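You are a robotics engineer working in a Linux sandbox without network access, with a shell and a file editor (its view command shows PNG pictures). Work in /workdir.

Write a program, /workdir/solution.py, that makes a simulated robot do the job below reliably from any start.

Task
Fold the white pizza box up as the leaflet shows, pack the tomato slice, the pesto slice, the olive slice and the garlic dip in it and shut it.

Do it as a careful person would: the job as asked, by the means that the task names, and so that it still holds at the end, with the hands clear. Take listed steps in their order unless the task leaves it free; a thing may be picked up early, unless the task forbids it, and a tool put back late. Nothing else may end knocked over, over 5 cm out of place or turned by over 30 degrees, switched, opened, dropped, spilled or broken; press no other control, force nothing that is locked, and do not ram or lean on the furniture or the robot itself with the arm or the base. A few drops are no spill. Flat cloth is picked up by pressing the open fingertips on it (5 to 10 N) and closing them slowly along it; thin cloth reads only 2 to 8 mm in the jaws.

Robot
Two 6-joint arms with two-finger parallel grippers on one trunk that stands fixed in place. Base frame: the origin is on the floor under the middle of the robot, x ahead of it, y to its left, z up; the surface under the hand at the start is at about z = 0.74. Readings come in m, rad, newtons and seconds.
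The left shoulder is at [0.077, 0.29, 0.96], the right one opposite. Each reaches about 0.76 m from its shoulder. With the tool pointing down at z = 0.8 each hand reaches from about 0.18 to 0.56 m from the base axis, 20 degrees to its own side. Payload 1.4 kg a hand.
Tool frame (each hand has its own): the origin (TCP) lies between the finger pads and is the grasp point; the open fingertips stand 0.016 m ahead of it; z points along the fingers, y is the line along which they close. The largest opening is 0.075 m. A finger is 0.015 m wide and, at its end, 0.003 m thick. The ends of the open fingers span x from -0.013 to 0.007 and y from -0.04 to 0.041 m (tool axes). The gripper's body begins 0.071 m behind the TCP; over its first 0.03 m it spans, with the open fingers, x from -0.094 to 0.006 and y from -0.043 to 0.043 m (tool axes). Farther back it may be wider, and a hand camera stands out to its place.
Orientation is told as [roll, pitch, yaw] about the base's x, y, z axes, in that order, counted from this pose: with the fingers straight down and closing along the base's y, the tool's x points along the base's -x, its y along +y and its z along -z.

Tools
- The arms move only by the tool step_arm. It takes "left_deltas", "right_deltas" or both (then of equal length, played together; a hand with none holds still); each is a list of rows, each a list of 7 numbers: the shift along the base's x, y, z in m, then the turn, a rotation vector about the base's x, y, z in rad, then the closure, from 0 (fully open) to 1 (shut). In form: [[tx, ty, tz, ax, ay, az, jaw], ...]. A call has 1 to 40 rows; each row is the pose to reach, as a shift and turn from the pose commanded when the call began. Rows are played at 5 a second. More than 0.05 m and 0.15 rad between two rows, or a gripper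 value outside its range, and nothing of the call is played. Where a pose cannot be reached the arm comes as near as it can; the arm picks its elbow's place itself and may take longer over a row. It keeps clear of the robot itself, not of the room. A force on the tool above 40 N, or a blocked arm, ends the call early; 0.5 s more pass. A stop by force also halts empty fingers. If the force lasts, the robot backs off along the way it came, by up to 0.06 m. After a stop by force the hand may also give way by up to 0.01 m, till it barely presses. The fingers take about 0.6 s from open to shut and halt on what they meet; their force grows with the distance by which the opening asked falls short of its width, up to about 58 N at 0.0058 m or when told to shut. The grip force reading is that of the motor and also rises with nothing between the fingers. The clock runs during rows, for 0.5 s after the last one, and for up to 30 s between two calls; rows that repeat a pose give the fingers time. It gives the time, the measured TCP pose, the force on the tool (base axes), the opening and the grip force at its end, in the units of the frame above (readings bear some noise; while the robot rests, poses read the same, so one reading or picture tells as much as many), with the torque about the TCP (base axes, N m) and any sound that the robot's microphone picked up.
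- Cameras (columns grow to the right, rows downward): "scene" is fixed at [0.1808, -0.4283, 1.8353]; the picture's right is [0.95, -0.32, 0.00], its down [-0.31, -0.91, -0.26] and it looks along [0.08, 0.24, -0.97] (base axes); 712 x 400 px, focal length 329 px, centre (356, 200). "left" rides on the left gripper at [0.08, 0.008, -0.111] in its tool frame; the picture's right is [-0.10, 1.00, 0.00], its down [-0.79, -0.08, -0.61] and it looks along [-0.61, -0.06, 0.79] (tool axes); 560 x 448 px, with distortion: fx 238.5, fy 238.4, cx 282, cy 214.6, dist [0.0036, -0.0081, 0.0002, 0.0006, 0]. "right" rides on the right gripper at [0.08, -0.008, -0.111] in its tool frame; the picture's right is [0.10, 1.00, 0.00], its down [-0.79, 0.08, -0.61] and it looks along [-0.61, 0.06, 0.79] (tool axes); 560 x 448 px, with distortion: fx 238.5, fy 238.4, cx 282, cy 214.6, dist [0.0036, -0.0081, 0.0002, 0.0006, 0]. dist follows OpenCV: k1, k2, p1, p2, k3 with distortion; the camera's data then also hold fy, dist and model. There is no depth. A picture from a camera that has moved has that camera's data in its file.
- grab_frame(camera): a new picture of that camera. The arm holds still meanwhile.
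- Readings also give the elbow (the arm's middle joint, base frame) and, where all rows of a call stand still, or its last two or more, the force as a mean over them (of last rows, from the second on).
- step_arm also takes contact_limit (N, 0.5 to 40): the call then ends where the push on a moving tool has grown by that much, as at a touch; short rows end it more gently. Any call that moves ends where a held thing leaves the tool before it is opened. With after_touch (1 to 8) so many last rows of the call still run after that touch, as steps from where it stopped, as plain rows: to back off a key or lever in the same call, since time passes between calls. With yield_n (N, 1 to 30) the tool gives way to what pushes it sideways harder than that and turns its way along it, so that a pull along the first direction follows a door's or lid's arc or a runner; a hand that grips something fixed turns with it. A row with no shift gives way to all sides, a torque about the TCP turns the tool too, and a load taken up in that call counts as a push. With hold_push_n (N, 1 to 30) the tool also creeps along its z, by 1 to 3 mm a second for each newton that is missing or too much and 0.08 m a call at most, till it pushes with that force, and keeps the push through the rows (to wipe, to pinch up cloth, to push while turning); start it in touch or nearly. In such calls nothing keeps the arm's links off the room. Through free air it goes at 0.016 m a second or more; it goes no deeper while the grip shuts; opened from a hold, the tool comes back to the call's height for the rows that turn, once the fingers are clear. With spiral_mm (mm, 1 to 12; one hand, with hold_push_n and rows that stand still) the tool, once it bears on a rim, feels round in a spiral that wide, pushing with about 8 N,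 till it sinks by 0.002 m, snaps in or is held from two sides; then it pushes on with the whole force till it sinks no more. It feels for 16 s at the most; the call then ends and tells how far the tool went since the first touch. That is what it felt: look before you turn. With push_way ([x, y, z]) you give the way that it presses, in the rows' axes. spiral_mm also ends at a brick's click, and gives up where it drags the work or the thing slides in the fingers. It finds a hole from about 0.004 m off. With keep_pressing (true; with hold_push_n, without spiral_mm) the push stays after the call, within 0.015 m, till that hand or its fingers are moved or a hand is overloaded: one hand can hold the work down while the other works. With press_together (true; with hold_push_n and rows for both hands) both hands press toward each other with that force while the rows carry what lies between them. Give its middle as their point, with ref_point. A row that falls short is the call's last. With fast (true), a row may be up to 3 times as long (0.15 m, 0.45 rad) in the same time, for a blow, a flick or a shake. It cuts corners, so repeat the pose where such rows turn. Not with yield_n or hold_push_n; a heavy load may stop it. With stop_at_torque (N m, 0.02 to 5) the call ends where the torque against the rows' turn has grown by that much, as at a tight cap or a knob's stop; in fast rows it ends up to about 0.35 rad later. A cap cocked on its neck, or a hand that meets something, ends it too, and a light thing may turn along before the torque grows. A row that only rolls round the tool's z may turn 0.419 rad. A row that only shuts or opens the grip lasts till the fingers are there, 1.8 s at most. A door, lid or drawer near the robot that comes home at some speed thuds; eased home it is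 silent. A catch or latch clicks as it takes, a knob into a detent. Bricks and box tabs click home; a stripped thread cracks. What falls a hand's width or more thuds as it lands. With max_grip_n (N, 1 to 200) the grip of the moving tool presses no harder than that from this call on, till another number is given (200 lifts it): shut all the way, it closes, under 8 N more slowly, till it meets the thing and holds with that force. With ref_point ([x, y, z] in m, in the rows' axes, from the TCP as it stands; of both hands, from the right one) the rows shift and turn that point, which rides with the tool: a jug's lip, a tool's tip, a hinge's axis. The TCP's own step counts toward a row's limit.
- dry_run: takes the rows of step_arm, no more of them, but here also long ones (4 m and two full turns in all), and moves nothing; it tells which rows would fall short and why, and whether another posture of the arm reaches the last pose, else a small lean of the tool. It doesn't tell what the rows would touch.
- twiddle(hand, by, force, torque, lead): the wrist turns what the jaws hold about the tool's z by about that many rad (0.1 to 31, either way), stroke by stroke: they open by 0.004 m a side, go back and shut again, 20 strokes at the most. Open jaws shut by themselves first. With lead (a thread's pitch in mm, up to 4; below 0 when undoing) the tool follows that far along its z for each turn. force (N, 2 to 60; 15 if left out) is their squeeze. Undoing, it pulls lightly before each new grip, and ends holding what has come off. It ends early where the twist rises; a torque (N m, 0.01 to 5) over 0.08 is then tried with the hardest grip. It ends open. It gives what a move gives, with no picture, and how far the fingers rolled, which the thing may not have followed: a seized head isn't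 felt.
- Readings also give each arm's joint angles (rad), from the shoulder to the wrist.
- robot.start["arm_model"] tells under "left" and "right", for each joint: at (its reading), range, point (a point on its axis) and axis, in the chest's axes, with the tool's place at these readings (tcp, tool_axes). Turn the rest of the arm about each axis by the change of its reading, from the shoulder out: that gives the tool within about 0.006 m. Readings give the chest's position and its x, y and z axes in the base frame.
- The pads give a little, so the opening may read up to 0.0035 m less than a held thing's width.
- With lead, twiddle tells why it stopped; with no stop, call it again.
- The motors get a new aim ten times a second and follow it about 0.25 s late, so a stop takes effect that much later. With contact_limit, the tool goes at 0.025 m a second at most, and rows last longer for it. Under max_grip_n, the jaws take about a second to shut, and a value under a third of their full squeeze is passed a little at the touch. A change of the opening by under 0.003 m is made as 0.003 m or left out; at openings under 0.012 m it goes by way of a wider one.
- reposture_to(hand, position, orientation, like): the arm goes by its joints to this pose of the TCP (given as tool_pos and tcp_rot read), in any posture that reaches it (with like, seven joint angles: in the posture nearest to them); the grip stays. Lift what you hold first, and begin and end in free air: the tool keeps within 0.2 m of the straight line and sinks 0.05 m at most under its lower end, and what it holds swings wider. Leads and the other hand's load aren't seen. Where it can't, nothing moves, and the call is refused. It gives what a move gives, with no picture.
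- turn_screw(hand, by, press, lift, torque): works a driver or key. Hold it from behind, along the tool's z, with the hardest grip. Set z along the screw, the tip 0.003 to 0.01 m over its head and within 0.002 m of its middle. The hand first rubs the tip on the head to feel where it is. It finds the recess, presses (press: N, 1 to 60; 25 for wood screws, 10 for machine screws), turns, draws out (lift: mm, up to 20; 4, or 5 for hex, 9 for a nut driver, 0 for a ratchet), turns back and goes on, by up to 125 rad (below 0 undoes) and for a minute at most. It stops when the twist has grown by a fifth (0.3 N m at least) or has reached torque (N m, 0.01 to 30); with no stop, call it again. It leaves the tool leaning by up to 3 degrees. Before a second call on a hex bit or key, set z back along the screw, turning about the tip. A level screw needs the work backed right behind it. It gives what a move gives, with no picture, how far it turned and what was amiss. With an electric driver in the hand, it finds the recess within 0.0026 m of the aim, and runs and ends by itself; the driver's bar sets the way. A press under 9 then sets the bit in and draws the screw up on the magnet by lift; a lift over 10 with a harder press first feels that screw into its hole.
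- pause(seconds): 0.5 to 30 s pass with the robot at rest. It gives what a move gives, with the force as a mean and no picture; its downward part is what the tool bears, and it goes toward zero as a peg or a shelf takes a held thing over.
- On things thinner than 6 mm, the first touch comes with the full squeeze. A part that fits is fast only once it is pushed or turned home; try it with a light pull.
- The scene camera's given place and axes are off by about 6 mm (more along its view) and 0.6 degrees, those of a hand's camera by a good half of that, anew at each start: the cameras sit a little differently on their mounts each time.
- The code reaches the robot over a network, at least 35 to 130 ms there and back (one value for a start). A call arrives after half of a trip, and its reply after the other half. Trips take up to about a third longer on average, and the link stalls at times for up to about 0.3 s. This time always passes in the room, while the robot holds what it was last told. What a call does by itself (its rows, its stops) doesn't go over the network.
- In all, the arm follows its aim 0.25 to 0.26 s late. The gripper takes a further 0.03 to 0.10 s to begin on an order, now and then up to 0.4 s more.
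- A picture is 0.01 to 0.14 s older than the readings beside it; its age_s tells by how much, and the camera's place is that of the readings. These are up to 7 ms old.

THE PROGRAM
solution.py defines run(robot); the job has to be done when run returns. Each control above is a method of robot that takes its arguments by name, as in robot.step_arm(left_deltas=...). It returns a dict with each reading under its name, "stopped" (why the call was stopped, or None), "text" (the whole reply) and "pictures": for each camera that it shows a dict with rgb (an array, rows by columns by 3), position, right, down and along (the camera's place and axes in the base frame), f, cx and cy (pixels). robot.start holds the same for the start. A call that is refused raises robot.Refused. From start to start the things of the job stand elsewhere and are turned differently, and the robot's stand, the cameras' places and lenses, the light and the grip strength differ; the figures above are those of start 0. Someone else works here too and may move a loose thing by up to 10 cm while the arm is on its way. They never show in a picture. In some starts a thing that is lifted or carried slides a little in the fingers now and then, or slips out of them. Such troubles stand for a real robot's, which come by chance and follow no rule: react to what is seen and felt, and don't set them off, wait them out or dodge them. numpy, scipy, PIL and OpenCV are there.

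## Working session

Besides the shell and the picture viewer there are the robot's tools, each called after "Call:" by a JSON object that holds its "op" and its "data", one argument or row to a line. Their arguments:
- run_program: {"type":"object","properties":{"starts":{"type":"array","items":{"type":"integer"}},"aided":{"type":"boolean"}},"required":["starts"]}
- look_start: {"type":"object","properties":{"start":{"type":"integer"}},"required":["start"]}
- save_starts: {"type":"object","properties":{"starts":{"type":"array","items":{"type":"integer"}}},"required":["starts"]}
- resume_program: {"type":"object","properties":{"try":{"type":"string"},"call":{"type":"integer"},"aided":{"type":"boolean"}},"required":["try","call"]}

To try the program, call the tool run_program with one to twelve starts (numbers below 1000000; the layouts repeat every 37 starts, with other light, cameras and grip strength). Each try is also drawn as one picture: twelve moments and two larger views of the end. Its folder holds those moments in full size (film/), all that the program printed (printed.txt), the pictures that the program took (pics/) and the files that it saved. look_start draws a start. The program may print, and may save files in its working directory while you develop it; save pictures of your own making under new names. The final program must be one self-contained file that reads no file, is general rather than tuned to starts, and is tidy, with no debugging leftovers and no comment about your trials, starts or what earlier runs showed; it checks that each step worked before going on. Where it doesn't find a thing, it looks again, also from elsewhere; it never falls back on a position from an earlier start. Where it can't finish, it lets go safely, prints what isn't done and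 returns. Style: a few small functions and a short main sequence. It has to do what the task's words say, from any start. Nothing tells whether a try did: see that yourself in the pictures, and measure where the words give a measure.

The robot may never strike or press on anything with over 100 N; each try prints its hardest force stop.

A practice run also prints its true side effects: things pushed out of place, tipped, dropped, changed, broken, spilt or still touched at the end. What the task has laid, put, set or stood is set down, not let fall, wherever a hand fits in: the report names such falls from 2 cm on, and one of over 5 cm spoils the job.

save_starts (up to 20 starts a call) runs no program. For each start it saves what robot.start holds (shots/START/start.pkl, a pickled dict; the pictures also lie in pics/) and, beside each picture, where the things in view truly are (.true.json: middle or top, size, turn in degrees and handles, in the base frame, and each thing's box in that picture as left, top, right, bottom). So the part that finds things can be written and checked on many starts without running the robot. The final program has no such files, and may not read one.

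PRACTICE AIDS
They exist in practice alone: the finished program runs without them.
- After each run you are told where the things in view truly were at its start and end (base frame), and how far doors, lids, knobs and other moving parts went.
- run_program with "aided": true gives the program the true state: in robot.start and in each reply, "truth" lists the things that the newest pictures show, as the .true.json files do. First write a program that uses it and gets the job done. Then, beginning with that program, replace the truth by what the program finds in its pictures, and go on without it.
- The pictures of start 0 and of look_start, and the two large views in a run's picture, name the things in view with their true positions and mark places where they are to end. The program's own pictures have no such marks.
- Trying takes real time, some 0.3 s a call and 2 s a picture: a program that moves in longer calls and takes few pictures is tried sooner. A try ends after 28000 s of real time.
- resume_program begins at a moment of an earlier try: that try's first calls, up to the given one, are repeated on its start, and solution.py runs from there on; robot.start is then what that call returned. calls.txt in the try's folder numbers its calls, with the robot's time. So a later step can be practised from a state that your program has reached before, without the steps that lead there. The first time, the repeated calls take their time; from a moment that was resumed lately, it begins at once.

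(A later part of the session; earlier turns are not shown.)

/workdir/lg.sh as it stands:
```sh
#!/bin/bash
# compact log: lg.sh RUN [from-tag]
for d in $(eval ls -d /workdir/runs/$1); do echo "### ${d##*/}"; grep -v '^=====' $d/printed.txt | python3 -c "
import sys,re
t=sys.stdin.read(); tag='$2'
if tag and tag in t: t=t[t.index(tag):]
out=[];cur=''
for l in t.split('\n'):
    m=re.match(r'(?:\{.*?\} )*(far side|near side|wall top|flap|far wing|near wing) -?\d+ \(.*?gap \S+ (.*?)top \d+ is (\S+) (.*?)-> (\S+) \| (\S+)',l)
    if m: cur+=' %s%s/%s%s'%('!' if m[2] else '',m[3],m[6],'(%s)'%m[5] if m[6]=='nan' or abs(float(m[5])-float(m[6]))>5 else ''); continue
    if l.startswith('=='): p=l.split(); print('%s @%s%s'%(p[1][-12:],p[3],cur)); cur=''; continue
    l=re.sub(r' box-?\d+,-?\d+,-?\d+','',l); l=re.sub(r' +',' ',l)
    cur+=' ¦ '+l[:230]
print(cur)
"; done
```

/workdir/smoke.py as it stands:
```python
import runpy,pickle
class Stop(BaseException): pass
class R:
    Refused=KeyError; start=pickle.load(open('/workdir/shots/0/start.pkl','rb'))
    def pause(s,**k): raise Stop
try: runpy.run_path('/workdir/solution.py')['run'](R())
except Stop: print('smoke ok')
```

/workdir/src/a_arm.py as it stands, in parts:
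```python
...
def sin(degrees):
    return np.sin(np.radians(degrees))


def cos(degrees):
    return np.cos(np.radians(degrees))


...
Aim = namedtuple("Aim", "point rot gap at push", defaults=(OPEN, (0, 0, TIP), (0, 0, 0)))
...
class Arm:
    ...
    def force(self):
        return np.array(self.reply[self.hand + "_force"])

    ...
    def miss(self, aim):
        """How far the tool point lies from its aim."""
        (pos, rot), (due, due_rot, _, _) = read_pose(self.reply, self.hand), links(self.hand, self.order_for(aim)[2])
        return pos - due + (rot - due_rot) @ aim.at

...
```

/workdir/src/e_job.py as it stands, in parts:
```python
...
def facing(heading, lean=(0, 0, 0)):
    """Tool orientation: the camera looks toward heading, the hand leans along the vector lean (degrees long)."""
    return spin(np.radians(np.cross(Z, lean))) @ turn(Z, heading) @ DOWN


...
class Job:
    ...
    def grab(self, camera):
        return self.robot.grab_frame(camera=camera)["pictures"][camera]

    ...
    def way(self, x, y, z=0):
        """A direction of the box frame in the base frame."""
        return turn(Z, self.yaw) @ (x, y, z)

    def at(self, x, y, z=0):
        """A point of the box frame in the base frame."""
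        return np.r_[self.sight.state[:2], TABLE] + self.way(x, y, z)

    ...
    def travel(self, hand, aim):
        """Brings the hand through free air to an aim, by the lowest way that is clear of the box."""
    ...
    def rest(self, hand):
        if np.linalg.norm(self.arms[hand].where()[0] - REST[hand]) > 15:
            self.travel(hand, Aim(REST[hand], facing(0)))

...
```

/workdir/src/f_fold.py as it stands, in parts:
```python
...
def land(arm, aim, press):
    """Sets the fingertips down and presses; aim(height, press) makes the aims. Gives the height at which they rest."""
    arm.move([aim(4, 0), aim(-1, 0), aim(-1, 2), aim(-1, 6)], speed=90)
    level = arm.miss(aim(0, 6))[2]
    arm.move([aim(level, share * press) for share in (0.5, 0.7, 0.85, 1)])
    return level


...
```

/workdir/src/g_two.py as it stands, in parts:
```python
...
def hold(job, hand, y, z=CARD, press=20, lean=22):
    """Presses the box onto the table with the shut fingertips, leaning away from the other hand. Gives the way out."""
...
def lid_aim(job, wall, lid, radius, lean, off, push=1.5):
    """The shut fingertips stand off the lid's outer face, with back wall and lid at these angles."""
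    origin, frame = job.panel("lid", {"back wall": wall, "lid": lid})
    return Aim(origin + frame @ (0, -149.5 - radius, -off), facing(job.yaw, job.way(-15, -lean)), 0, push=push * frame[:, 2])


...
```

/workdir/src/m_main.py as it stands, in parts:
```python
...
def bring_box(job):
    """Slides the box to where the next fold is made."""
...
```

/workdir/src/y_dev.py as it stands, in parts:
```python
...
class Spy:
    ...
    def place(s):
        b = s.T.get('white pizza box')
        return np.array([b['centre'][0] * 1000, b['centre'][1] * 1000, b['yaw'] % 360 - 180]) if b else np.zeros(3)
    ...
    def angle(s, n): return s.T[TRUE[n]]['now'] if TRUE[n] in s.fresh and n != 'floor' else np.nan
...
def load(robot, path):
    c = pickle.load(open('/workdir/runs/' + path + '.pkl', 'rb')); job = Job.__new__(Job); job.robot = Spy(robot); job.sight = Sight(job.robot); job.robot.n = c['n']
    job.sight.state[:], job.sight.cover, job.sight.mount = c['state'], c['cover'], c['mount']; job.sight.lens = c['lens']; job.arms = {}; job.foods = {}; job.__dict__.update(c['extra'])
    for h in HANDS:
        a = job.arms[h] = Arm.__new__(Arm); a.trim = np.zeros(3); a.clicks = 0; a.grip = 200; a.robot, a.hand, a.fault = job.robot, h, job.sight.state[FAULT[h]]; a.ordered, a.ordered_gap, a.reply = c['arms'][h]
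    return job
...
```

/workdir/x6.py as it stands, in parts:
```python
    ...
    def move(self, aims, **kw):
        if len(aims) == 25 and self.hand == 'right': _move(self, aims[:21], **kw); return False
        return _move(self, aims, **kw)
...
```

```bash
cd /workdir; ./lg.sh 081_start41 | sed -E 's/\{see[^}]*\} //g' | cut -c1-1500
```

```text
### 081_start41
creasefarsid @131 ¦ gar 0.27 moved [-1.3 -0.1] err [ 0.1 -1. ] gar 0.25 moved [0. 0.4] err [ 0.1 -0.6] (15, 0, 0) gap 50.3/7.0 ¦ down 50.3/6.3 oli 0.27 moved [-8.6 -2.8] err [-1.9 1.2] oli 0.26 moved [0.1 0.9] err [-1.8 2.1] (30, 0, 0) gap 43.7/3.2 ¦ down 43.7/2.9 pes 0.31 moved [1.9 1.5] err [2.3 2.3] pes 0.32 moved [-0.2 2.2] err [2.1 4.5] (15, 0, 0) gap 43.7/2.6 ¦ down 43.7/3.2 tom 0.26 moved [-5.5 1.1] err [-2. -0.2] tom 0.27 moved [0.6 0.2] err [-1.4 0. ] (15, 0, 0) gap 43.3/3.7 ¦ down 43.3/3.0 == clear_table call 78 t 175 39/15 61/32 92/52 143/84
creasenearsi @233 5/5 ¦ [! 150 1 (right hand): the force on the tool passed its limit at 40 N ] near side 6 (0, -1, 0) lev 0.2 gap 71/67 top 48 is 46 -> 19 | 18 g73/0 F-3,0,1  59/31 90/50 143/84(60) !119/85(58) 140/84(65) 147/87
creasewallto @282 ¦ shifted [386.4 -98.2 1.7] | g75/0 F1,0,0  16/5 16/9 16/13
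front_earfar @296 ¦ far front ear miss [ 7. -1.2 1.8] | 150 87 g0/39 F0,1,0  ¦ -> 89 | 89 85 g73/0 F-2,0,-2 
ront_earnear @310 ¦ near front ear miss [-3.8 -0.2 -0.3] | 144 88 g0/40 F0,1,1  ¦ -> 86 | 85 87 g75/0 F2,0,1 
 ¦ hold 0.6 [-1. 1.4 0.2] scooped | -0 3 13 g0/37 F-1,1,0  ¦ lift | 89 94 67 g17/49 F0,3,-3  ¦ lift | 90 83 82 g14/48 F-2,4,-4  ¦ lift | 90 71 110 g8/51 F2,-2,-5  ¦ [! 326 heard: click, click] [! 327 left hand out of reach, approached as far as the arm can: row 1 (row 1: the arm can't take that pose from this posture; short by 0.0 m and 0.052 rad)] MISHAP the left arm falls short of its aim | ¦ seek right 25/89 -> 36/99 [10.1 71. -0.6] ¦ seek right 102/413 -> 104/418 [5.4 4. 0.2] ¦ shifted [389.7 -88.8 2. ] | g75/0 F2,1,0  ¦  seek right 38/153 -> 42/181 [ 3.1 -54.6 -0.4] ¦ MISHAP the box has been moved | g75/0 F0,1,1  ¦ seek right 42/155 -> 46/176 [ 0.5 -48.6 0.3] ¦ hold 3.0 [-0.1 0.2 0.6] scooped | 90 87 92 g0/36 F-1,1,1  ¦ lift | 90 87 94 g9/41 F-2,1,-8  ¦ lift | 90 88 92 g9/52 F1,-1,-8  ¦ lift | 90 88 92 g9/51 F0,0,-7  ¦ lift | 90 88 92 g9/51 F-3,1,-8  ¦ lift | 90 88 92 g9/51 F2,-2,-7  ¦ lift | 90 88 93 g9/51 F-2,1,-7  ¦ lift | 90 88 92 g9/51 F0,-2,-7  ¦ lift | 90 88 93 g9/51 F-4,2,-5  ¦ lift | 90 88 93 g9/51 F-3,1,-7  ¦ lift | 90 88 93 g9/51 F0,-2,-8  ¦ clicks 0 | 90 88 92 g14/0 F3,-2,0  ¦ -> [84, 46, 50] | 90 88 92 g75/0 F-1,0,0  ¦ MISHAP the front wall's tabs do not lock | g75/0 F-1,0,0  ¦ hold 2.6 [-0.4 -0. 0.6] scooped | 90 87 92 g48/0 F2,-1,0  ¦ lift | 90 87 94 g9/34 F3,-1,-7  ¦ lift | 90 88 93 g9/51 F-1,0,-6  ¦ lift | 90 88 93 g9/51 F3,-2,-6  ¦ lift | 90 88 92 g9/51 F-3,2,-4  ¦ lift | 90 88 92 g9/51 F-2,0,-7  ¦ lift | 90 88 93 g9/51 F0,0,-5  ¦ lift | 90 88 93 g9/51 
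```

```bash
cd /workdir; cat mk.sh; for f in x0 x2; do echo "## $f"; cat $f.py 2>/dev/null || cat src/$f.py; done; grep -n "packolives" runs/081_start{49,54,40}/printed.txt | cut -c1-50; grep -o "== packolives call [0-9]* t [0-9]*" runs/081_start{49,54,40}/printed.txt; sed -n 570,595p runs/081_start49/calls.txt; cat src/h_food.py | sed -n 1,243p
```

```text
#!/bin/bash
cat /workdir/src/[a-w]_*.py /workdir/src/y_dev.py /workdir/$1 > /workdir/solution.py && python3 -m py_compile /workdir/solution.py
## x0

## x2
import glob
def begin(robot, tag):
    for f in sorted(glob.glob('/workdir/runs/%s.pkl' % tag)):
        c = pickle.load(open(f, 'rb'))
        last = max((a[2] for a in c['arms'].values()), key=lambda r: r['time'])
        if abs(last['time'] - robot.start['time']) < 3 and np.allclose(last['right_tool_pos'], robot.start['right_tool_pos'], atol=0.004):
            return load(robot, f[len('/workdir/runs/'):-4])
def tab(job, text):
    s = job.robot; w, t, i = [s.angle(n) for n in ROLL]; arm = job.arms['left']
    y = 96.5 + 53 * cos(w) + 7 * cos(w + t) + 54 * cos(w + t + i); z = 1.5 + 53 * sin(w) + 7 * sin(w + t) + 54 * sin(w + t + i)
    print('%s: %.0f %.0f Y%.1f z%.1f g%.1f/%.0f F%d,%d,%d' % (text, w, t, y, z, arm.gap, arm.reply['left_grip_force'], *np.round(arm.force)))
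def run(robot):
    job = begin(robot, '067_start*/ck_fold_front_earnear'); arm = job.arms['left']
    bring_box(job); job.rest("left"); leave = hold(job, "right", -40, press=24); roll_over(job); tab(job, 'rolled')
    def heel(push, gap, height=0):
        aims = [Aim(job.at(55, 92.5, 58 + height), facing(job.yaw, job.way(lean, 0)), gap, HEEL, -push * Z) for lean in range(26, 18, -1)]
        return max(aims, key=lambda aim: min(arm.margin([aim._replace(push=-29 * Z), aim._replace(push=0 * Z)]), 0.03))
    def step(push, gap, grip=None, wait=1.0, height=0):
        if arm.clicks < 2:
            arm.move([heel(push, gap, height)], speed=40, wait=wait, grip=grip); tab(job, 'P%d g%d G%s' % (push, gap, grip))
    for i in range(10):
        arm.move([heel(0, 0, 4), heel(0, 0, 12)], speed=20, wait=0.6, grip=58); tab(job, 'lift')
        if arm.gap < 10.5: break
        arm.move([heel(0, arm.gap + 5, 12), heel(0, arm.gap + 5, 12), heel(0, arm.gap + 5, 3)], speed=60, wait=0.2); tab(job, 'open')
    step(8, 0, 25); step(28, 0, 25); step(28, 0, 10); step(28, 0, 4); step(31, 0, 4)
    print('=' * 2600)
runs/081_start49/printed.txt:74:== packolives call
runs/081_start54/printed.txt:65:== packolives call
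runs/081_start40/printed.txt:70:== packolives call
runs/081_start49/printed.txt:== packolives call 575 t 1480
runs/081_start54/printed.txt:== packolives call 536 t 1354
runs/081_start40/printed.txt:== packolives call 585 t 1464
570 1461.0 s grab_frame
571 1467.0 s step_arm
572 1467.9 s step_arm
573 1474.3 s step_arm
574 1479.9 s step_arm
575 1480.0 s grab_frame
576 1486.2 s step_arm
577 1491.4 s step_arm
578 1491.4 s grab_frame
579 1492.7 s step_arm
580 1494.8 s step_arm
581 1496.2 s step_arm
582 1502.0 s step_arm
583 1510.9 s step_arm
584 1516.9 s step_arm
585 1518.2 s step_arm
586 1523.4 s step_arm
587 1524.4 s step_arm
588 1531.0 s step_arm
589 1532.0 s step_arm
590 1532.0 s grab_frame
591 1536.0 s step_arm
592 1537.0 s step_arm
593 1537.1 s grab_frame
594 1545.3 s step_arm
595 1546.2 s step_arm


# ---------------------------------------------------------------- the food

# The hand leans toward its camera by tilt and to its right by roll, and grips `along` ahead of the food's middle.
Grip = namedtuple("Grip", "tilt along roll")
ANY_GRIP = [Grip(tilt, along, 0) for along in (0, -15, 15) for tilt in (15, 0, 30, 42, -15)]
PLACES = [(0, -71, 0, 0), (55.5, -28, 0, 14), (-55, -28, 0, -14), (0, 20, -24, 0)]          # in the box: X, Y, along, roll
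ROW = np.array([(322, 252, -78), (400, 252, -78), (478, 252, -78), (556, 252, -78)])
WIDE = 66.3                                                                                  # of the fingers round a piece
ASIDE = 182                                                                                  # food beyond this y is out of the way


def food_points(name, place):
    """Points all over the top of a piece of food."""
    corners = outline(name)
    rim = np.vstack(np.linspace(corners, np.roll(corners, -1, 0), 1 if name == DIP else 15, endpoint=False))
    flat = np.vstack([rim * share for share in (1, 0.7, 0.4, 0.1)]) @ turn(Z, place[2])[:2, :2].T + place[:2]
    return np.c_[flat, np.full(len(flat), TABLE + 22)]


def food_room(job, name, points):
    """Least distance of points from the pieces of food other than this one."""
    others = [food_points(*food) for food in job.foods.items() if food[0] != name]
    return cdist(np.maximum(points, (-1e4, -1e4, TABLE + 22)), np.vstack([*others, np.zeros(3)])).min()


def spot_food(job, picture, name, middle, reach, level=0):
    """Score above the least that is believed, and place of a piece of food in a picture."""
    score, place = find_food(name, job.sight.prepare("left", picture), *job.sight.camera("left", picture, job.sight.state),
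                             middle, reach, level)
    return score - 0.58, place


def overhead(job, x, y):
    """A picture from the left hand, as steeply from above this place as the arm allows."""
    return job.snap("left", max(job.views("left", np.array([x, y, TABLE])), key=lambda aim: aim.point[2] - 30 * abs(aim.rot[1, 0])))


def survey(job, names):
    """Looks over the table from one place after another, till it has seen these pieces of food."""
    best = dict.fromkeys(names, 0)
    spots = [(430, 260), (430, 40), (580, 170), (280, 130), (300, 380), (500, 400), (300, -80), (540, -100)]
    for spot in [job.foods[name][:2] for name in names if name in job.foods] + spots + list(np.add(spots, 35)):
        picture = overhead(job, *spot)
        job.sight.new_slack(1.2)
        for name in names:
            score, place = spot_food(job, picture, name, spot, 250)
            if score > best[name]:
                best[name], job.foods[name] = score, place
        if min(best.values()) > 0:
            return
    raise Failed(f"the {min(best, key=best.get)} is not to be seen")


def still_there(job, name, aim, within):
    """Looks at a piece of food from close by; False if it has to be planned for anew."""
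    picture, old = job.snap("left", aim), job.foods[name]
    job.sight.new_slack(1.2)
    score, new = spot_food(job, picture, name, old, 110)
    note(None, f'{name[:3]} {score:.2f} moved {(new - old)[:2]} err {(new - job.robot.food(name))[:2]}', end=' ')
    unmoved = np.hypot(*(new - old)[:2]) < within and (name == DIP or abs(sin(new[2] - old[2])) < 0.15)
    if score < -0.25 * unmoved:
        survey(job, [name])
        return False
    job.foods[name] = new
    return unmoved


def hand_on(spot, grip, height=0.0, gap=OPEN):
    """The hand round food that lies at spot (x, y, the hand's heading), or height above it."""
    frame, rise = turn(Z, spot[2]), 4.5 + 6 * abs(sin(grip.tilt)) + 33 * abs(sin(grip.roll))
    return Aim([*spot[:2], TABLE + rise + height] + frame @ X * (grip.along + 2 * sin(grip.tilt)),
               frame @ turn(X, grip.roll) @ turn(Y, -grip.tilt) @ DOWN, gap)


def carry_path(job, spot, goal, grip):
    """Aims that carry food level from spot to goal, no higher than the other food and the box's walls ask."""
    spots = np.linspace(spot, goal, 9)
    high = 72 if job.sight.angle("front wall") > 45 else 35
    heights = np.interp(np.hypot(*(spots - job.place)[:, :2].T), (200, 250), (high, 35))
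    return [hand_on(stop, grip, height, job.arms["left"].ordered_gap) for stop, height in zip(spots, heights)]


def grasps(job, name, grips):
    """The spots and grips at which the left hand can take a piece of food."""
    x, y, yaw = job.foods[name]
    headings = range(-150, 121, 30) if name == DIP else [(yaw + turned + 200) % 360 - 200 for turned in (90, -90)]
    for grip in grips:
        for heading in sorted(headings, key=lambda heading: abs(heading + 60)):
            aims = [hand_on((x, y, heading), grip, height, gap) for height, gap in ((0, WIDE), (60, OPEN))]
            if job.arms["left"].margin(aims) > 0.06 and job.room(aims) > 8 and food_room(job, name, hand_at(aims[0])) > 3:
                yield (x, y, heading), grip


def plan_carry(job, name, grips, goals):
    """The first spot, grip and goal with which the left hand can carry a piece of food, or None."""
    return next(((spot, grip, np.array(goal, float)) for spot, grip in grasps(job, name, grips) for goal in goals
                 if job.arms["left"].margin(carry_path(job, spot, goal, grip) + [hand_on(goal, grip)]) > 0.04), None)


def carry(arm, aims, speed):
    """Moves the hand with its fingers as they are; False if it is stopped or holds nothing."""
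    aims = [aim._replace(gap=arm.ordered_gap) for aim in aims]
    return arm.squeeze > 0.7 and arm.move(aims, speed=speed, wait=0.2) and arm.squeeze > 0.7


def fetch(job, name, spot, grip, goal):
    """Takes a piece of food and brings it over goal; False if it has moved or is not held any more."""
    arm = job.arms["left"]
    for height, within in ((60, 15), (HEIGHT[name] + 5, 7)):
        if not still_there(job, name, hand_on(spot, grip, height), within):
            return False
        x, y, yaw = job.foods[name]
        spot = x, y, spot[2] + (name != DIP) * ((yaw - spot[2]) % 180 - 90)
    arm.move([hand_on(spot, grip, height, WIDE) for height in (HEIGHT[name] + 3, 0)], speed=60, wait=0.2)
    arm.move([hand_on(spot, grip, 0, 0)], wait=2.4, grip=7 if name == DIP else 4.6)
    note(None, f'{tuple(grip)} gap {arm.gap:.1f}/{arm.squeeze:.1f}')
    arm.keep_gap(ease=name != DIP and arm.gap < 40.2 and arm.squeeze > 5.5)
    if 30 < arm.gap < 55 and carry(arm, carry_path(job, spot, goal, grip), 150):
        return True
    back_off(job)
    survey(job, [name])
    return False


def back_off(job):
    """Opens the left hand where it is, and lifts it clear of the food and the walls."""
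    point, rot = job.arms["left"].where()
    job.arms["left"].move([Aim(point, rot, 58)] * 3 + [Aim(np.r_[point[:2], max(point[2], TABLE + 75)], rot, 58)], speed=90)


def set_down(job, name, goal, grip, level=0):
    """Lowers the food onto goal, without pressing it down; beside a wall it comes in slanting, from the middle of the box."""
    arm = job.arms["left"]
    entry = goal + job.way(-0.4 * grip.roll, 0.8 * abs(grip.roll))
    way = [(entry, level + 60), (goal, level + 24)] if level else [(goal, 30)]
    if (carry(arm, [hand_on(spot, grip, height) for spot, height in [*way, (goal, level + 14)]], 90)
            and carry(arm, [hand_on(goal, grip, level + 3)], 40)):
        note(None, f'down {arm.gap:.1f}/{arm.squeeze:.1f}', end=' ')
        arm.move([hand_on(goal, grip, level + 3, 58)] * 4 + [hand_on(goal, grip, level + 25, 58)], speed=50)
        arm.move([carry_path(job, goal, goal, grip)[0]], speed=120)
    else:
        back_off(job)
    job.foods[name] = np.add(goal, (0, 0, 90))


def slide_path(job, name, pull, rot, level=0):
    """Aims that draw a piece of food along by pull, under a light press of the fingertips."""
    lengthwise = (name != DIP) * (unit(pull) @ turn(Z, job.foods[name][2]) @ Y) ** 4
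    spot = np.r_[job.foods[name][:2], TABLE + level + HEIGHT[name]] + (8 + 17 * lengthwise) * unit(pull)
    return [Aim(spot + share * pull + height * Z, rot, 12, (4, 0, TIP), push * (0.3 * share * unit(pull) - Z)) for share, height, push in
            ((0, 55, 0), (0, 10, 0), (0, 0, 0), (0, 0, 3), (0, 0, 3), (1, 0, 3), (1, 0, 3), (1, 2, 0), (1, 55, 0))]


def draw_in(job, name):
    """Slides a piece of food that no grip reaches toward the middle of the table."""
    middle = np.r_[job.foods[name][:2], TABLE]
    pulls = [turn(Z, swing) @ unit((400, 200, TABLE) - middle) * length for length in (70, 40) for swing in (0, 35, -35, 70, -70)]
    pull = max(pulls, key=lambda pull: min(food_room(job, name, food_points(name, job.foods[name]) + pull), 25))
    leans = [turn(Z, way) @ X * lean for lean in (10, 22, 34, 44) for way in range(0, 360, 30)]
    ways = [(hand, slide_path(job, name, pull, facing(bearing(hand, middle) + swing, lean)))
            for hand in HANDS for lean in leans for swing in (0, 60, -60)]
    hand, path = max(ways, key=lambda way: min(job.arms[way[0]].margin(way[1][::2]), job.room(way[1][2:6:3]) / 100, 0.08))
    job.rest(other(hand))
    job.travel(hand, path[0])
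    job.arms[hand].move(path[1:], speed=50)
    note(job, f'slid {pull} {job.robot.food(name) - job.foods[name]}', hand=hand)
    job.rest("right")
    survey(job, [name])


def park(job, names):
    """One step toward getting these pieces into the row beside the work, where they are easy to take."""
    if not any(any(grasps(job, name, ANY_GRIP)) for name in names):
        return draw_in(job, names[0])
    untidy = [name for name, place in job.foods.items() if place[1] > ASIDE and cdist([place[:2]], ROW[:, :2]).min() > 9]
    anywhere = [(x, y, heading) for y in (250, 290, 330) for heading in (-80, 0) for x in range(320, 580, 20)]
    for pieces, places in ((names, ROW), (untidy, ROW), (names, anywhere), (untidy, anywhere[::-1])):
        for name in pieces:
            goals = [goal for goal in places if food_room(job, name, food_points(name, np.add(goal, (0, 0, 90)))) > 20]
            plan = plan_carry(job, name, ANY_GRIP, goals)
            if plan:
                return fetch(job, name, *plan) and set_down(job, name, plan[2], plan[1])
    draw_in(job, (untidy + names)[0])


def clear_table(job):
    survey(job, FOODS)
    for _ in range(16):
        stray = [name for name in FOODS if food_points(name, job.foods[name])[:, 1].min() < ASIDE]
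        if not stray:
            return job.rest("left")
        park(job, sorted(stray, key=lambda name: -job.foods[name][1]))
    raise Failed("the food is still in the way")


def lies_in_place(job, name, x, y):
    """Looks whether a piece of food lies in the box, and slides it onto its place there if it is off."""
    for _ in range(3):
        picture = overhead(job, *job.at(x, y)[:2])
        job.sight.fit("left", [picture])
        score, job.foods[name] = spot_food(job, picture, name, job.at(x, y), 45, CARD)
        if score < -0.05:
            job.foods[name] = job.at(x, y)
            survey(job, [name])
        pull = np.r_[job.at(x, y)[:2] - job.foods[name][:2], 0]
        note(None, f'  in box {score:.2f} pull {(pull @ turn(Z, job.yaw))[:2]} true {job.robot.food(name, True)}')
        if np.hypot(*(job.foods[name] - job.place)[:2]) > 110:
            return False
        if abs(pull @ job.way(1, 0)) < 3.8 and abs(pull @ job.way(0, 1)) < 6:
            break
        path = slide_path(job, name, pull, facing(job.yaw - 90, job.way(-x / 4, 28)), CARD)
        job.travel("left", path[0])
        job.arms["left"].move(path[1:], speed=30)
    return True


def pack(job, name, x, y, along, roll):
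    """Sets a piece of food down at its place in the box."""
    def goal():
        return np.r_[job.at(x - roll / 10, y - along / 8)[:2], job.yaw - 90]

    job.rest("right")
    for _ in range(8):
        plan = plan_carry(job, name, [Grip(tilt, along, 0) for tilt in (30, 25, 34)], [goal()])
        if not plan:
            park(job, [name])
        elif fetch(job, name, *plan):
            spot, grip, over = plan
            job.sight.load = food_points(name, over + (0, 0, 90)) + 68 * Z
            try:
                job.approach("left", carry_path(job, over, over, grip)[0])
            except Failed:
                job.arms["left"].move(carry_path(job, over, spot, grip), speed=150)
                set_down(job, name, spot, grip)
                raise
            finally:
                job.sight.load = None
            set_down(job, name, goal(), grip._replace(roll=roll), CARD)
            if lies_in_place(job, name, x, y):
                return
    raise Failed(f"the {name} is not packed")
```

```bash
cd /workdir; cat > xr.py <<'EOF'
import glob
def begin(robot, tag):
    for f in sorted(glob.glob('/workdir/runs/%s.pkl' % tag)):
        c = pickle.load(open(f, 'rb'))
        last = max((a[2] for a in c['arms'].values()), key=lambda r: r['time'])
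        if abs(last['time'] - robot.start['time']) < 3 and np.allclose(last['right_tool_pos'], robot.start['right_tool_pos'], atol=0.004):
            return load(robot, f[len('/workdir/runs/'):-4])
def tab(job, text, aim=None, cam='scene'):
    if cam: job.grab(cam)
    s = job.robot; w, l, f = [s.angle(n) for n in ('back wall', 'lid', 'flap')]; arm = job.arms['right']
    y = -96.5 - 53 * cos(w) - 183.5 * cos(w + l) - 45 * cos(w + l + f); z = 1.5 + 53 * sin(w) + 183.5 * sin(w + l) + 45 * sin(w + l + f)
    b = s.place()
    print('%s: %.0f %.0f %.0f Y%.0f z%.0f b%.0f,%.0f' % (text, w, l, f, y, z, b[1], s.T['white pizza box'].get('tilt', 0)), 'm%.0f' % np.linalg.norm(arm.miss(aim)) if aim else '', 'F%d' % arm.force[2], end=' | ')
EOF
cat xr.py > x7.py; cat >> x7.py <<'EOF'
def run(robot):
    job = begin(robot, '081_start*/ck_packolives'); bring_box(job)
    arm, wall, lid = job.arms["right"], job.sight.angle("back wall"), job.sight.angle("lid")
    job.rest("right"); first = True
    def key(L): return lid_aim(job, 90, L, *[np.interp(L, (45, 82), v) for v in ((140, 110), (22, 20), (3, 2))])
    for lean, y in ((26, 90.5), (22, 90), (18, 91), (22, 93)):
        leave = hold(job, "left", y, 55, press=12, lean=lean) if first else hold2(job, y, lean)
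        print('LEAN', lean, y)
        if first:
            job.travel("right", lid_aim(job, wall, lid, 215, 35, 35, 0))
            keys = [(wall, lid, 165, 35, 10), (90, lid, 165, 30, 5), (90, 45, 140, 22, 3)]
            arm.move([lid_aim(job, wall, lid, 165, 35, 35, 0)] + [lid_aim(job, *k) for a, b in zip(keys, keys[1:]) for k in np.linspace(a, b, 9)[1:]], speed=100)
            tab(job, 'L45', key(45)); first = False
        for L in range(54, 76, 3):
            arm.move([key(L)], speed=60, wait=0.2); tab(job, 'L%d' % L, key(L))
            if np.linalg.norm(arm.miss(key(L))) > 9: break
        job.grab('left'); job.grab('right')
        arm.move([key(v) for v in (L - 6, 54, 45)], speed=60); tab(job, 'back', key(45)); print()
        job.arms['left'].move(leave[:2])
    print('=' * 2600)
def hold2(job, y, lean, z=55, press=12):
    rot = facing(job.yaw, job.way(0, lean))
    def aim(height, push): return Aim(job.at(0, y, z + height), rot, 4, push=-push * Z)
    job.arms['left'].move([aim(15, 0)])
    level = land(job.arms['left'], aim, press); print('level %.1f' % level, end=' ')
    return [aim(level, press / 2), aim(level + 3, 0)]
EOF
./mk.sh x7.py; python3 smoke.py; grep -n "def land" -A16 src/f_fold.py
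```

```text
39:def land(arm, aim, press):
40-    """Sets the fingertips down and presses; aim(height, press) makes the aims. Gives the height at which they rest."""
41-    arm.move([aim(4, 0), aim(-1, 0), aim(-1, 2), aim(-1, 6)], speed=90)
42-    level = arm.miss(aim(0, 6))[2]
43-    arm.move([aim(level, share * press) for share in (0.5, 0.7, 0.85, 1)])
44-    return level
45-
46-
47-def nudge(job, name, length, fold, bend):
48-    """Holds the card down with the inner finger, and rolls the panel up with the outer one, by bend at most."""
49-    arm = job.arms["right"]
50-    anchor, rise = min(length, 71 - length * cos(fold)), length * sin(fold)
51-    start, roll, press = (-2, 30, 20) if fold < 7 else (0, 38, 19) if fold < 18 else (0, 37, 18)
52-    steep, gap = fold > 34, pinch_gap(anchor, length, fold, start)
53-    wide = min(OPEN, gap + 9)
54-    grasp = best_pinch(job, name, lambda aim: [aim(anchor, 0, OPEN, 80), aim(anchor, start, wide, 0, press),
55-                                               aim(anchor, roll, 55, 0, press), aim(anchor, roll, 15 if steep else 55, 0, press)],
Traceback (most recent call last):
  File "/workdir/smoke.py", line 6, in <module>
    try: runpy.run_path('/workdir/solution.py')['run'](R())
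         ~~~~~~~~~~~~~~~~~~~~~~~~~~~~~~~~~~~~~~~~~~~~~^^^^^
  File "/workdir/solution.py", line 1701, in run
    job = begin(robot, '081_start*/ck_packolives'); bring_box(job)
                                                    ~~~~~~~~~^^^^^
  File "/workdir/solution.py", line 1581, in bring_box
    if min(job.sight.angle("far side"), job.sight.angle("near side")) > 80:
           ^^^^^^^^^
AttributeError: 'NoneType' object has no attribute 'sight'
```

Call:
{"op": "resume_program", "data": {
  "try": "081_start49",
  "call": 575,
  "aided": true
}}

```text
start 49: the program ran to its end; ended at 1564 s after 102 calls; force stops 1, the hardest at 40 N; side effects: order slice3 broken; slice box lid is still touched; picture: runs/082_start49/film.png
truly, at the start (base frame, m): white pizza box middle [0.491, -0.165, 0.741], turned 173.0 degrees; tomato slice middle [0.349, 0.11, 0.749], turned 122.0 degrees; white pizza box inside top [0.491, -0.167, 0.743], turned 173.0 degrees; pesto slice middle [0.313, 0.307, 0.749], turned 21.0 degrees; olive slice middle [0.508, 0.21, 0.749], turned 3.0 degrees; garlic dip middle [0.507, 0.345, 0.751], turned 65.0 degrees; white pizza box right side middle [0.374, -0.152, 0.741], turned to 0.0 degrees (shut 90.0, open 0.0); white pizza box right front ear middle [0.388, -0.03, 0.741], turned to -0.0 degrees (shut 90.0, open 0.0); white pizza box right back ear middle [0.36, -0.274, 0.741], turned to 0.0 degrees (shut 90.0, open 0.0); white pizza box front wall middle [0.506, -0.043, 0.741], turned to -0.0 degrees (shut 90.0, open 0.0); white pizza box wall top middle [0.509, -0.013, 0.741], turned to -0.0 degrees (shut 90.0, open 0.0); white pizza box inner wall middle [0.512, 0.016, 0.741], turned to -0.0 degrees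 (shut 90.0, open 0.0); white pizza box back wall middle [0.477, -0.288, 0.741], turned to -0.0 degrees (shut 90.0, open 0.0); white pizza box right lid wing middle [0.356, -0.396, 0.741], turned to 0.0 degrees (shut 90.0, open 0.0); white pizza box left side middle [0.609, -0.179, 0.741], turned to 0.0 degrees (shut 90.0, open 0.0); white pizza box left front ear middle [0.623, -0.057, 0.741], turned to -0.0 degrees (shut 90.0, open 0.0)
truly, at the end (base frame, m): white pizza box middle [0.393, -0.096, 0.741], turned -179.0 degrees; tomato slice middle [0.441, -0.118, 0.751], turned 4.0 degrees; pesto slice middle [0.337, -0.116, 0.752], turned 2.0 degrees; olive slice middle [0.388, -0.077, 0.758], turned 4.0 degrees; white pizza box wall top middle [0.391, -0.002, 0.795], turned to 82.4 degrees (shut 90.0, open 0.0); white pizza box front wall middle [0.391, 0.001, 0.768], turned to 89.5 degrees (shut 90.0, open 0.0); white pizza box inner wall middle [0.391, -0.006, 0.769], turned to 96.7 degrees (shut 90.0, open 0.0); white pizza box lid flap middle [0.392, -0.047, 0.902], turned to 80.3 degrees (shut 90.0, open 0.0); white pizza box lid middle [0.394, -0.132, 0.855], turned to 57.6 degrees (shut 90.0, open 0.0); white pizza box right front ear middle [0.328, -0.004, 0.769], turned to 89.6 degrees (shut 90.0, open 0.0); white pizza box right lid wing middle [0.306, -0.118, 0.841], turned to 88.1 degrees (shut 90.0, open 0.0); white pizza box right side middle [0.301, -0.098, 0.768], turned to 89.0 degrees (shut 90.0, open 0.0); white pizza box left side middle [0.485, -0.093, 0.768], turned to 89.0 degrees (shut 90.0, open 0.0); white pizza box back wall middle [0.396, -0.196, 0.768], turned to 80.8 degrees (shut 90.0, open 0.0); white pizza box right back ear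 middle [0.333, -0.191, 0.769], turned to 88.9 degrees (shut 90.0, open 0.0); leaflet middle [0.817, -0.015, 0.873], turned -95.0 degrees
truly, parts that move: white pizza box right side turns from 90 (shut) to 0 (open) degrees: 0 at the start, 0 to 138 on the way, 89 at the end; white pizza box right front ear turns from 90 (shut) to 0 (open) degrees: -0 at the start, -5 to 142.6 on the way, 89.6 at the end; white pizza box right back ear turns from 90 (shut) to 0 (open) degrees: 0 at the start, -5.2 to 151.1 on the way, 88.9 at the end; white pizza box front wall turns from 90 (shut) to 0 (open) degrees: -0 at the start, -0.1 to 90.6 on the way, 89.5 at the end; white pizza box wall top turns from 90 (shut) to 0 (open) degrees: -0 at the start, -0.1 to 85 on the way, 82.4 at the end; white pizza box inner wall turns from 90 (shut) to 0 (open) degrees: -0 at the start, -0.1 to 123.7 on the way, 96.7 at the end; white pizza box back wall turns from 90 (shut) to 0 (open) degrees: -0 at the start, -0.2 to 90.1 on the way, 80.8 at the end; white pizza box right lid wing turns from 90 (shut) to 0 (open) degrees: 0 at the start, 0 to 148.3 on the way, 88.1 at the end
=================================================================================================================================================================================================================================================================================================================================================================================================================================================================================================================================================================================================================================================================================================================================================================================================================================================================================================================================================================================================================================================================================================================================================================================================================================================================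==================================================================================================================================================================================================================================================================================================================================================================================================================================================================================================================================================================================================================================================================================================================================================================================================================================================================================================================================================================================================================================================================================================================================================================================================================================================================================================================================
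```

```bash
cd /workdir; grep -v '^====' runs/082_start49/printed.txt; ls runs/082_start49/pics | grep -v scene | grep png | tr '\n' ' '; ./lg.sh 081_start49 "== raise_lid" | sed -E 's/\{see[^}]*\} //g' | cut -c1-900 | head -5
```

```text
hold 1.9 [ 0.  -0.5  1.3] LEAN 26 90.5
L45: nan 44 80 Ynan znan b-95,0 m3 F2 | L54: nan 53 80 Ynan znan b-95,0 m3 F1 | L57: nan 56 80 Ynan znan b-95,0 m3 F2 | L60: nan 59 80 Ynan znan b-95,0 m2 F1 | L63: nan 62 80 Ynan znan b-95,0 m3 F1 | L66: nan 65 81 Ynan znan b-95,0 m3 F2 | L69: nan 68 84 Ynan znan b-95,0 m3 F4 | L72: nan 68 82 Ynan znan b-95,0 m8 F15 | L75: nan 68 80 Ynan znan b-95,0 m12 F25 | back: 84 54 80 Y69 z149 b-95,0 m2 F0 | 
level 2.1 LEAN 22 90
L54: 84 61 80 Y80 z127 b-95,0 m3 F1 | L57: 85 63 80 Y85 z116 b-95,0 m2 F0 | L60: 86 64 80 Y88 z109 b-95,0 m3 F0 | L63: 87 66 80 Y92 z100 b-95,0 m3 F1 | L66: 88 68 82 Y93 z91 b-95,0 m3 F1 | L69: 87 71 83 Y93 z83 b-95,0 m4 F5 | L72: 86 74 85 Y92 z75 b-95,0 m5 F7 | L75: 86 78 91 Y88 z59 b-95,0 m4 F3 | back: 81 57 80 Y67 z148 b-95,0 m1 F0 | 
level 1.2 LEAN 18 91
L54: 83 62 80 Y80 z125 b-95,0 m3 F1 | L57: 84 65 80 Y84 z116 b-96,0 m2 F1 | L60: 84 67 80 Y87 z106 b-96,0 m2 F1 | L63: 85 69 80 Y90 z98 b-96,0 m2 F1 | L66: 85 71 80 Y92 z90 b-96,0 m2 F1 | L69: 86 73 82 Y93 z82 b-96,0 m3 F5 | L72: 86 76 87 Y90 z70 b-96,0 m3 F1 | L75: 86 78 90 Y89 z60 b-96,0 m4 F3 | back: 81 58 80 Y67 z148 b-96,0 m2 F0 | 
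level 1.0 LEAN 22 93
L54: 83 62 80 Y80 z126 b-96,0 m3 F1 | L57: 84 64 80 Y84 z117 b-96,0 m2 F0 | L60: 84 66 80 Y87 z109 b-96,0 m2 F1 | L63: 85 69 80 Y90 z99 b-96,0 m2 F0 | L66: 85 71 80 Y92 z90 b-96,0 m2 F1 | L69: 86 74 80 Y94 z81 b-96,0 m3 F1 | L72: 86 74 80 Y94 z77 b-96,0 m6 F9 | L75: 86 78 86 Y92 z63 b-96,0 m5 F5 | back: 81 58 80 Y67 z148 b-96,0 m2 F0 | 
634_left.png 638_left.png 661_left.png 662_right.png 685_left.png 686_right.png 709_left.png 710_right.png 733_left.png 734_right.png ### 081_start49
raise_lid @466
packgarlic @482 ¦ gar 0.25 moved [-2.4 -0.2] err [-2.5 3.7] gar 0.22 moved [ 0. -1.] err [-2.5 2.7] (30, 0, 0) gap 50.2/6.5 ¦  seek left 41/138 -> 44/139 [-2. -2.9 -0.2] ¦ down 50.2/6.3 in box 0.33 pull [-0.4 0.7] true [ 0 -70 14 35 0]
packtomato @502 ¦ tom 0.28 moved [-2.2 -4.6] err [-4.2 2.4] tom 0.29 moved [ 0.4 -0.6] err [-3.8 1.8] (30, 0, 0) gap 42.8/3.4 ¦ down 42.8/3.8 in box 0.28 pull [-5.9 -4.5] true [ 60 -21 12 1 0] ¦  in box 0.28 pull [-3.3 -2.3] true [ 58 -23 12 1 0]
packpestos @518 ¦ pes 0.29 moved [ 2. -3.4] err [-3.6 2.3] pes 0.30 moved [ 0.5 -1.7] err [-3.1 0.7] (30, 0, 0) gap 41.8/4.6 ¦  seek left 30/84 -> 29/83 [-0.1 0.3 -1.6] ¦ down 41.8/5.5 in box 0.30 pull [ 0.2 -3.6] true [-55 -23 12 0 0]
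```

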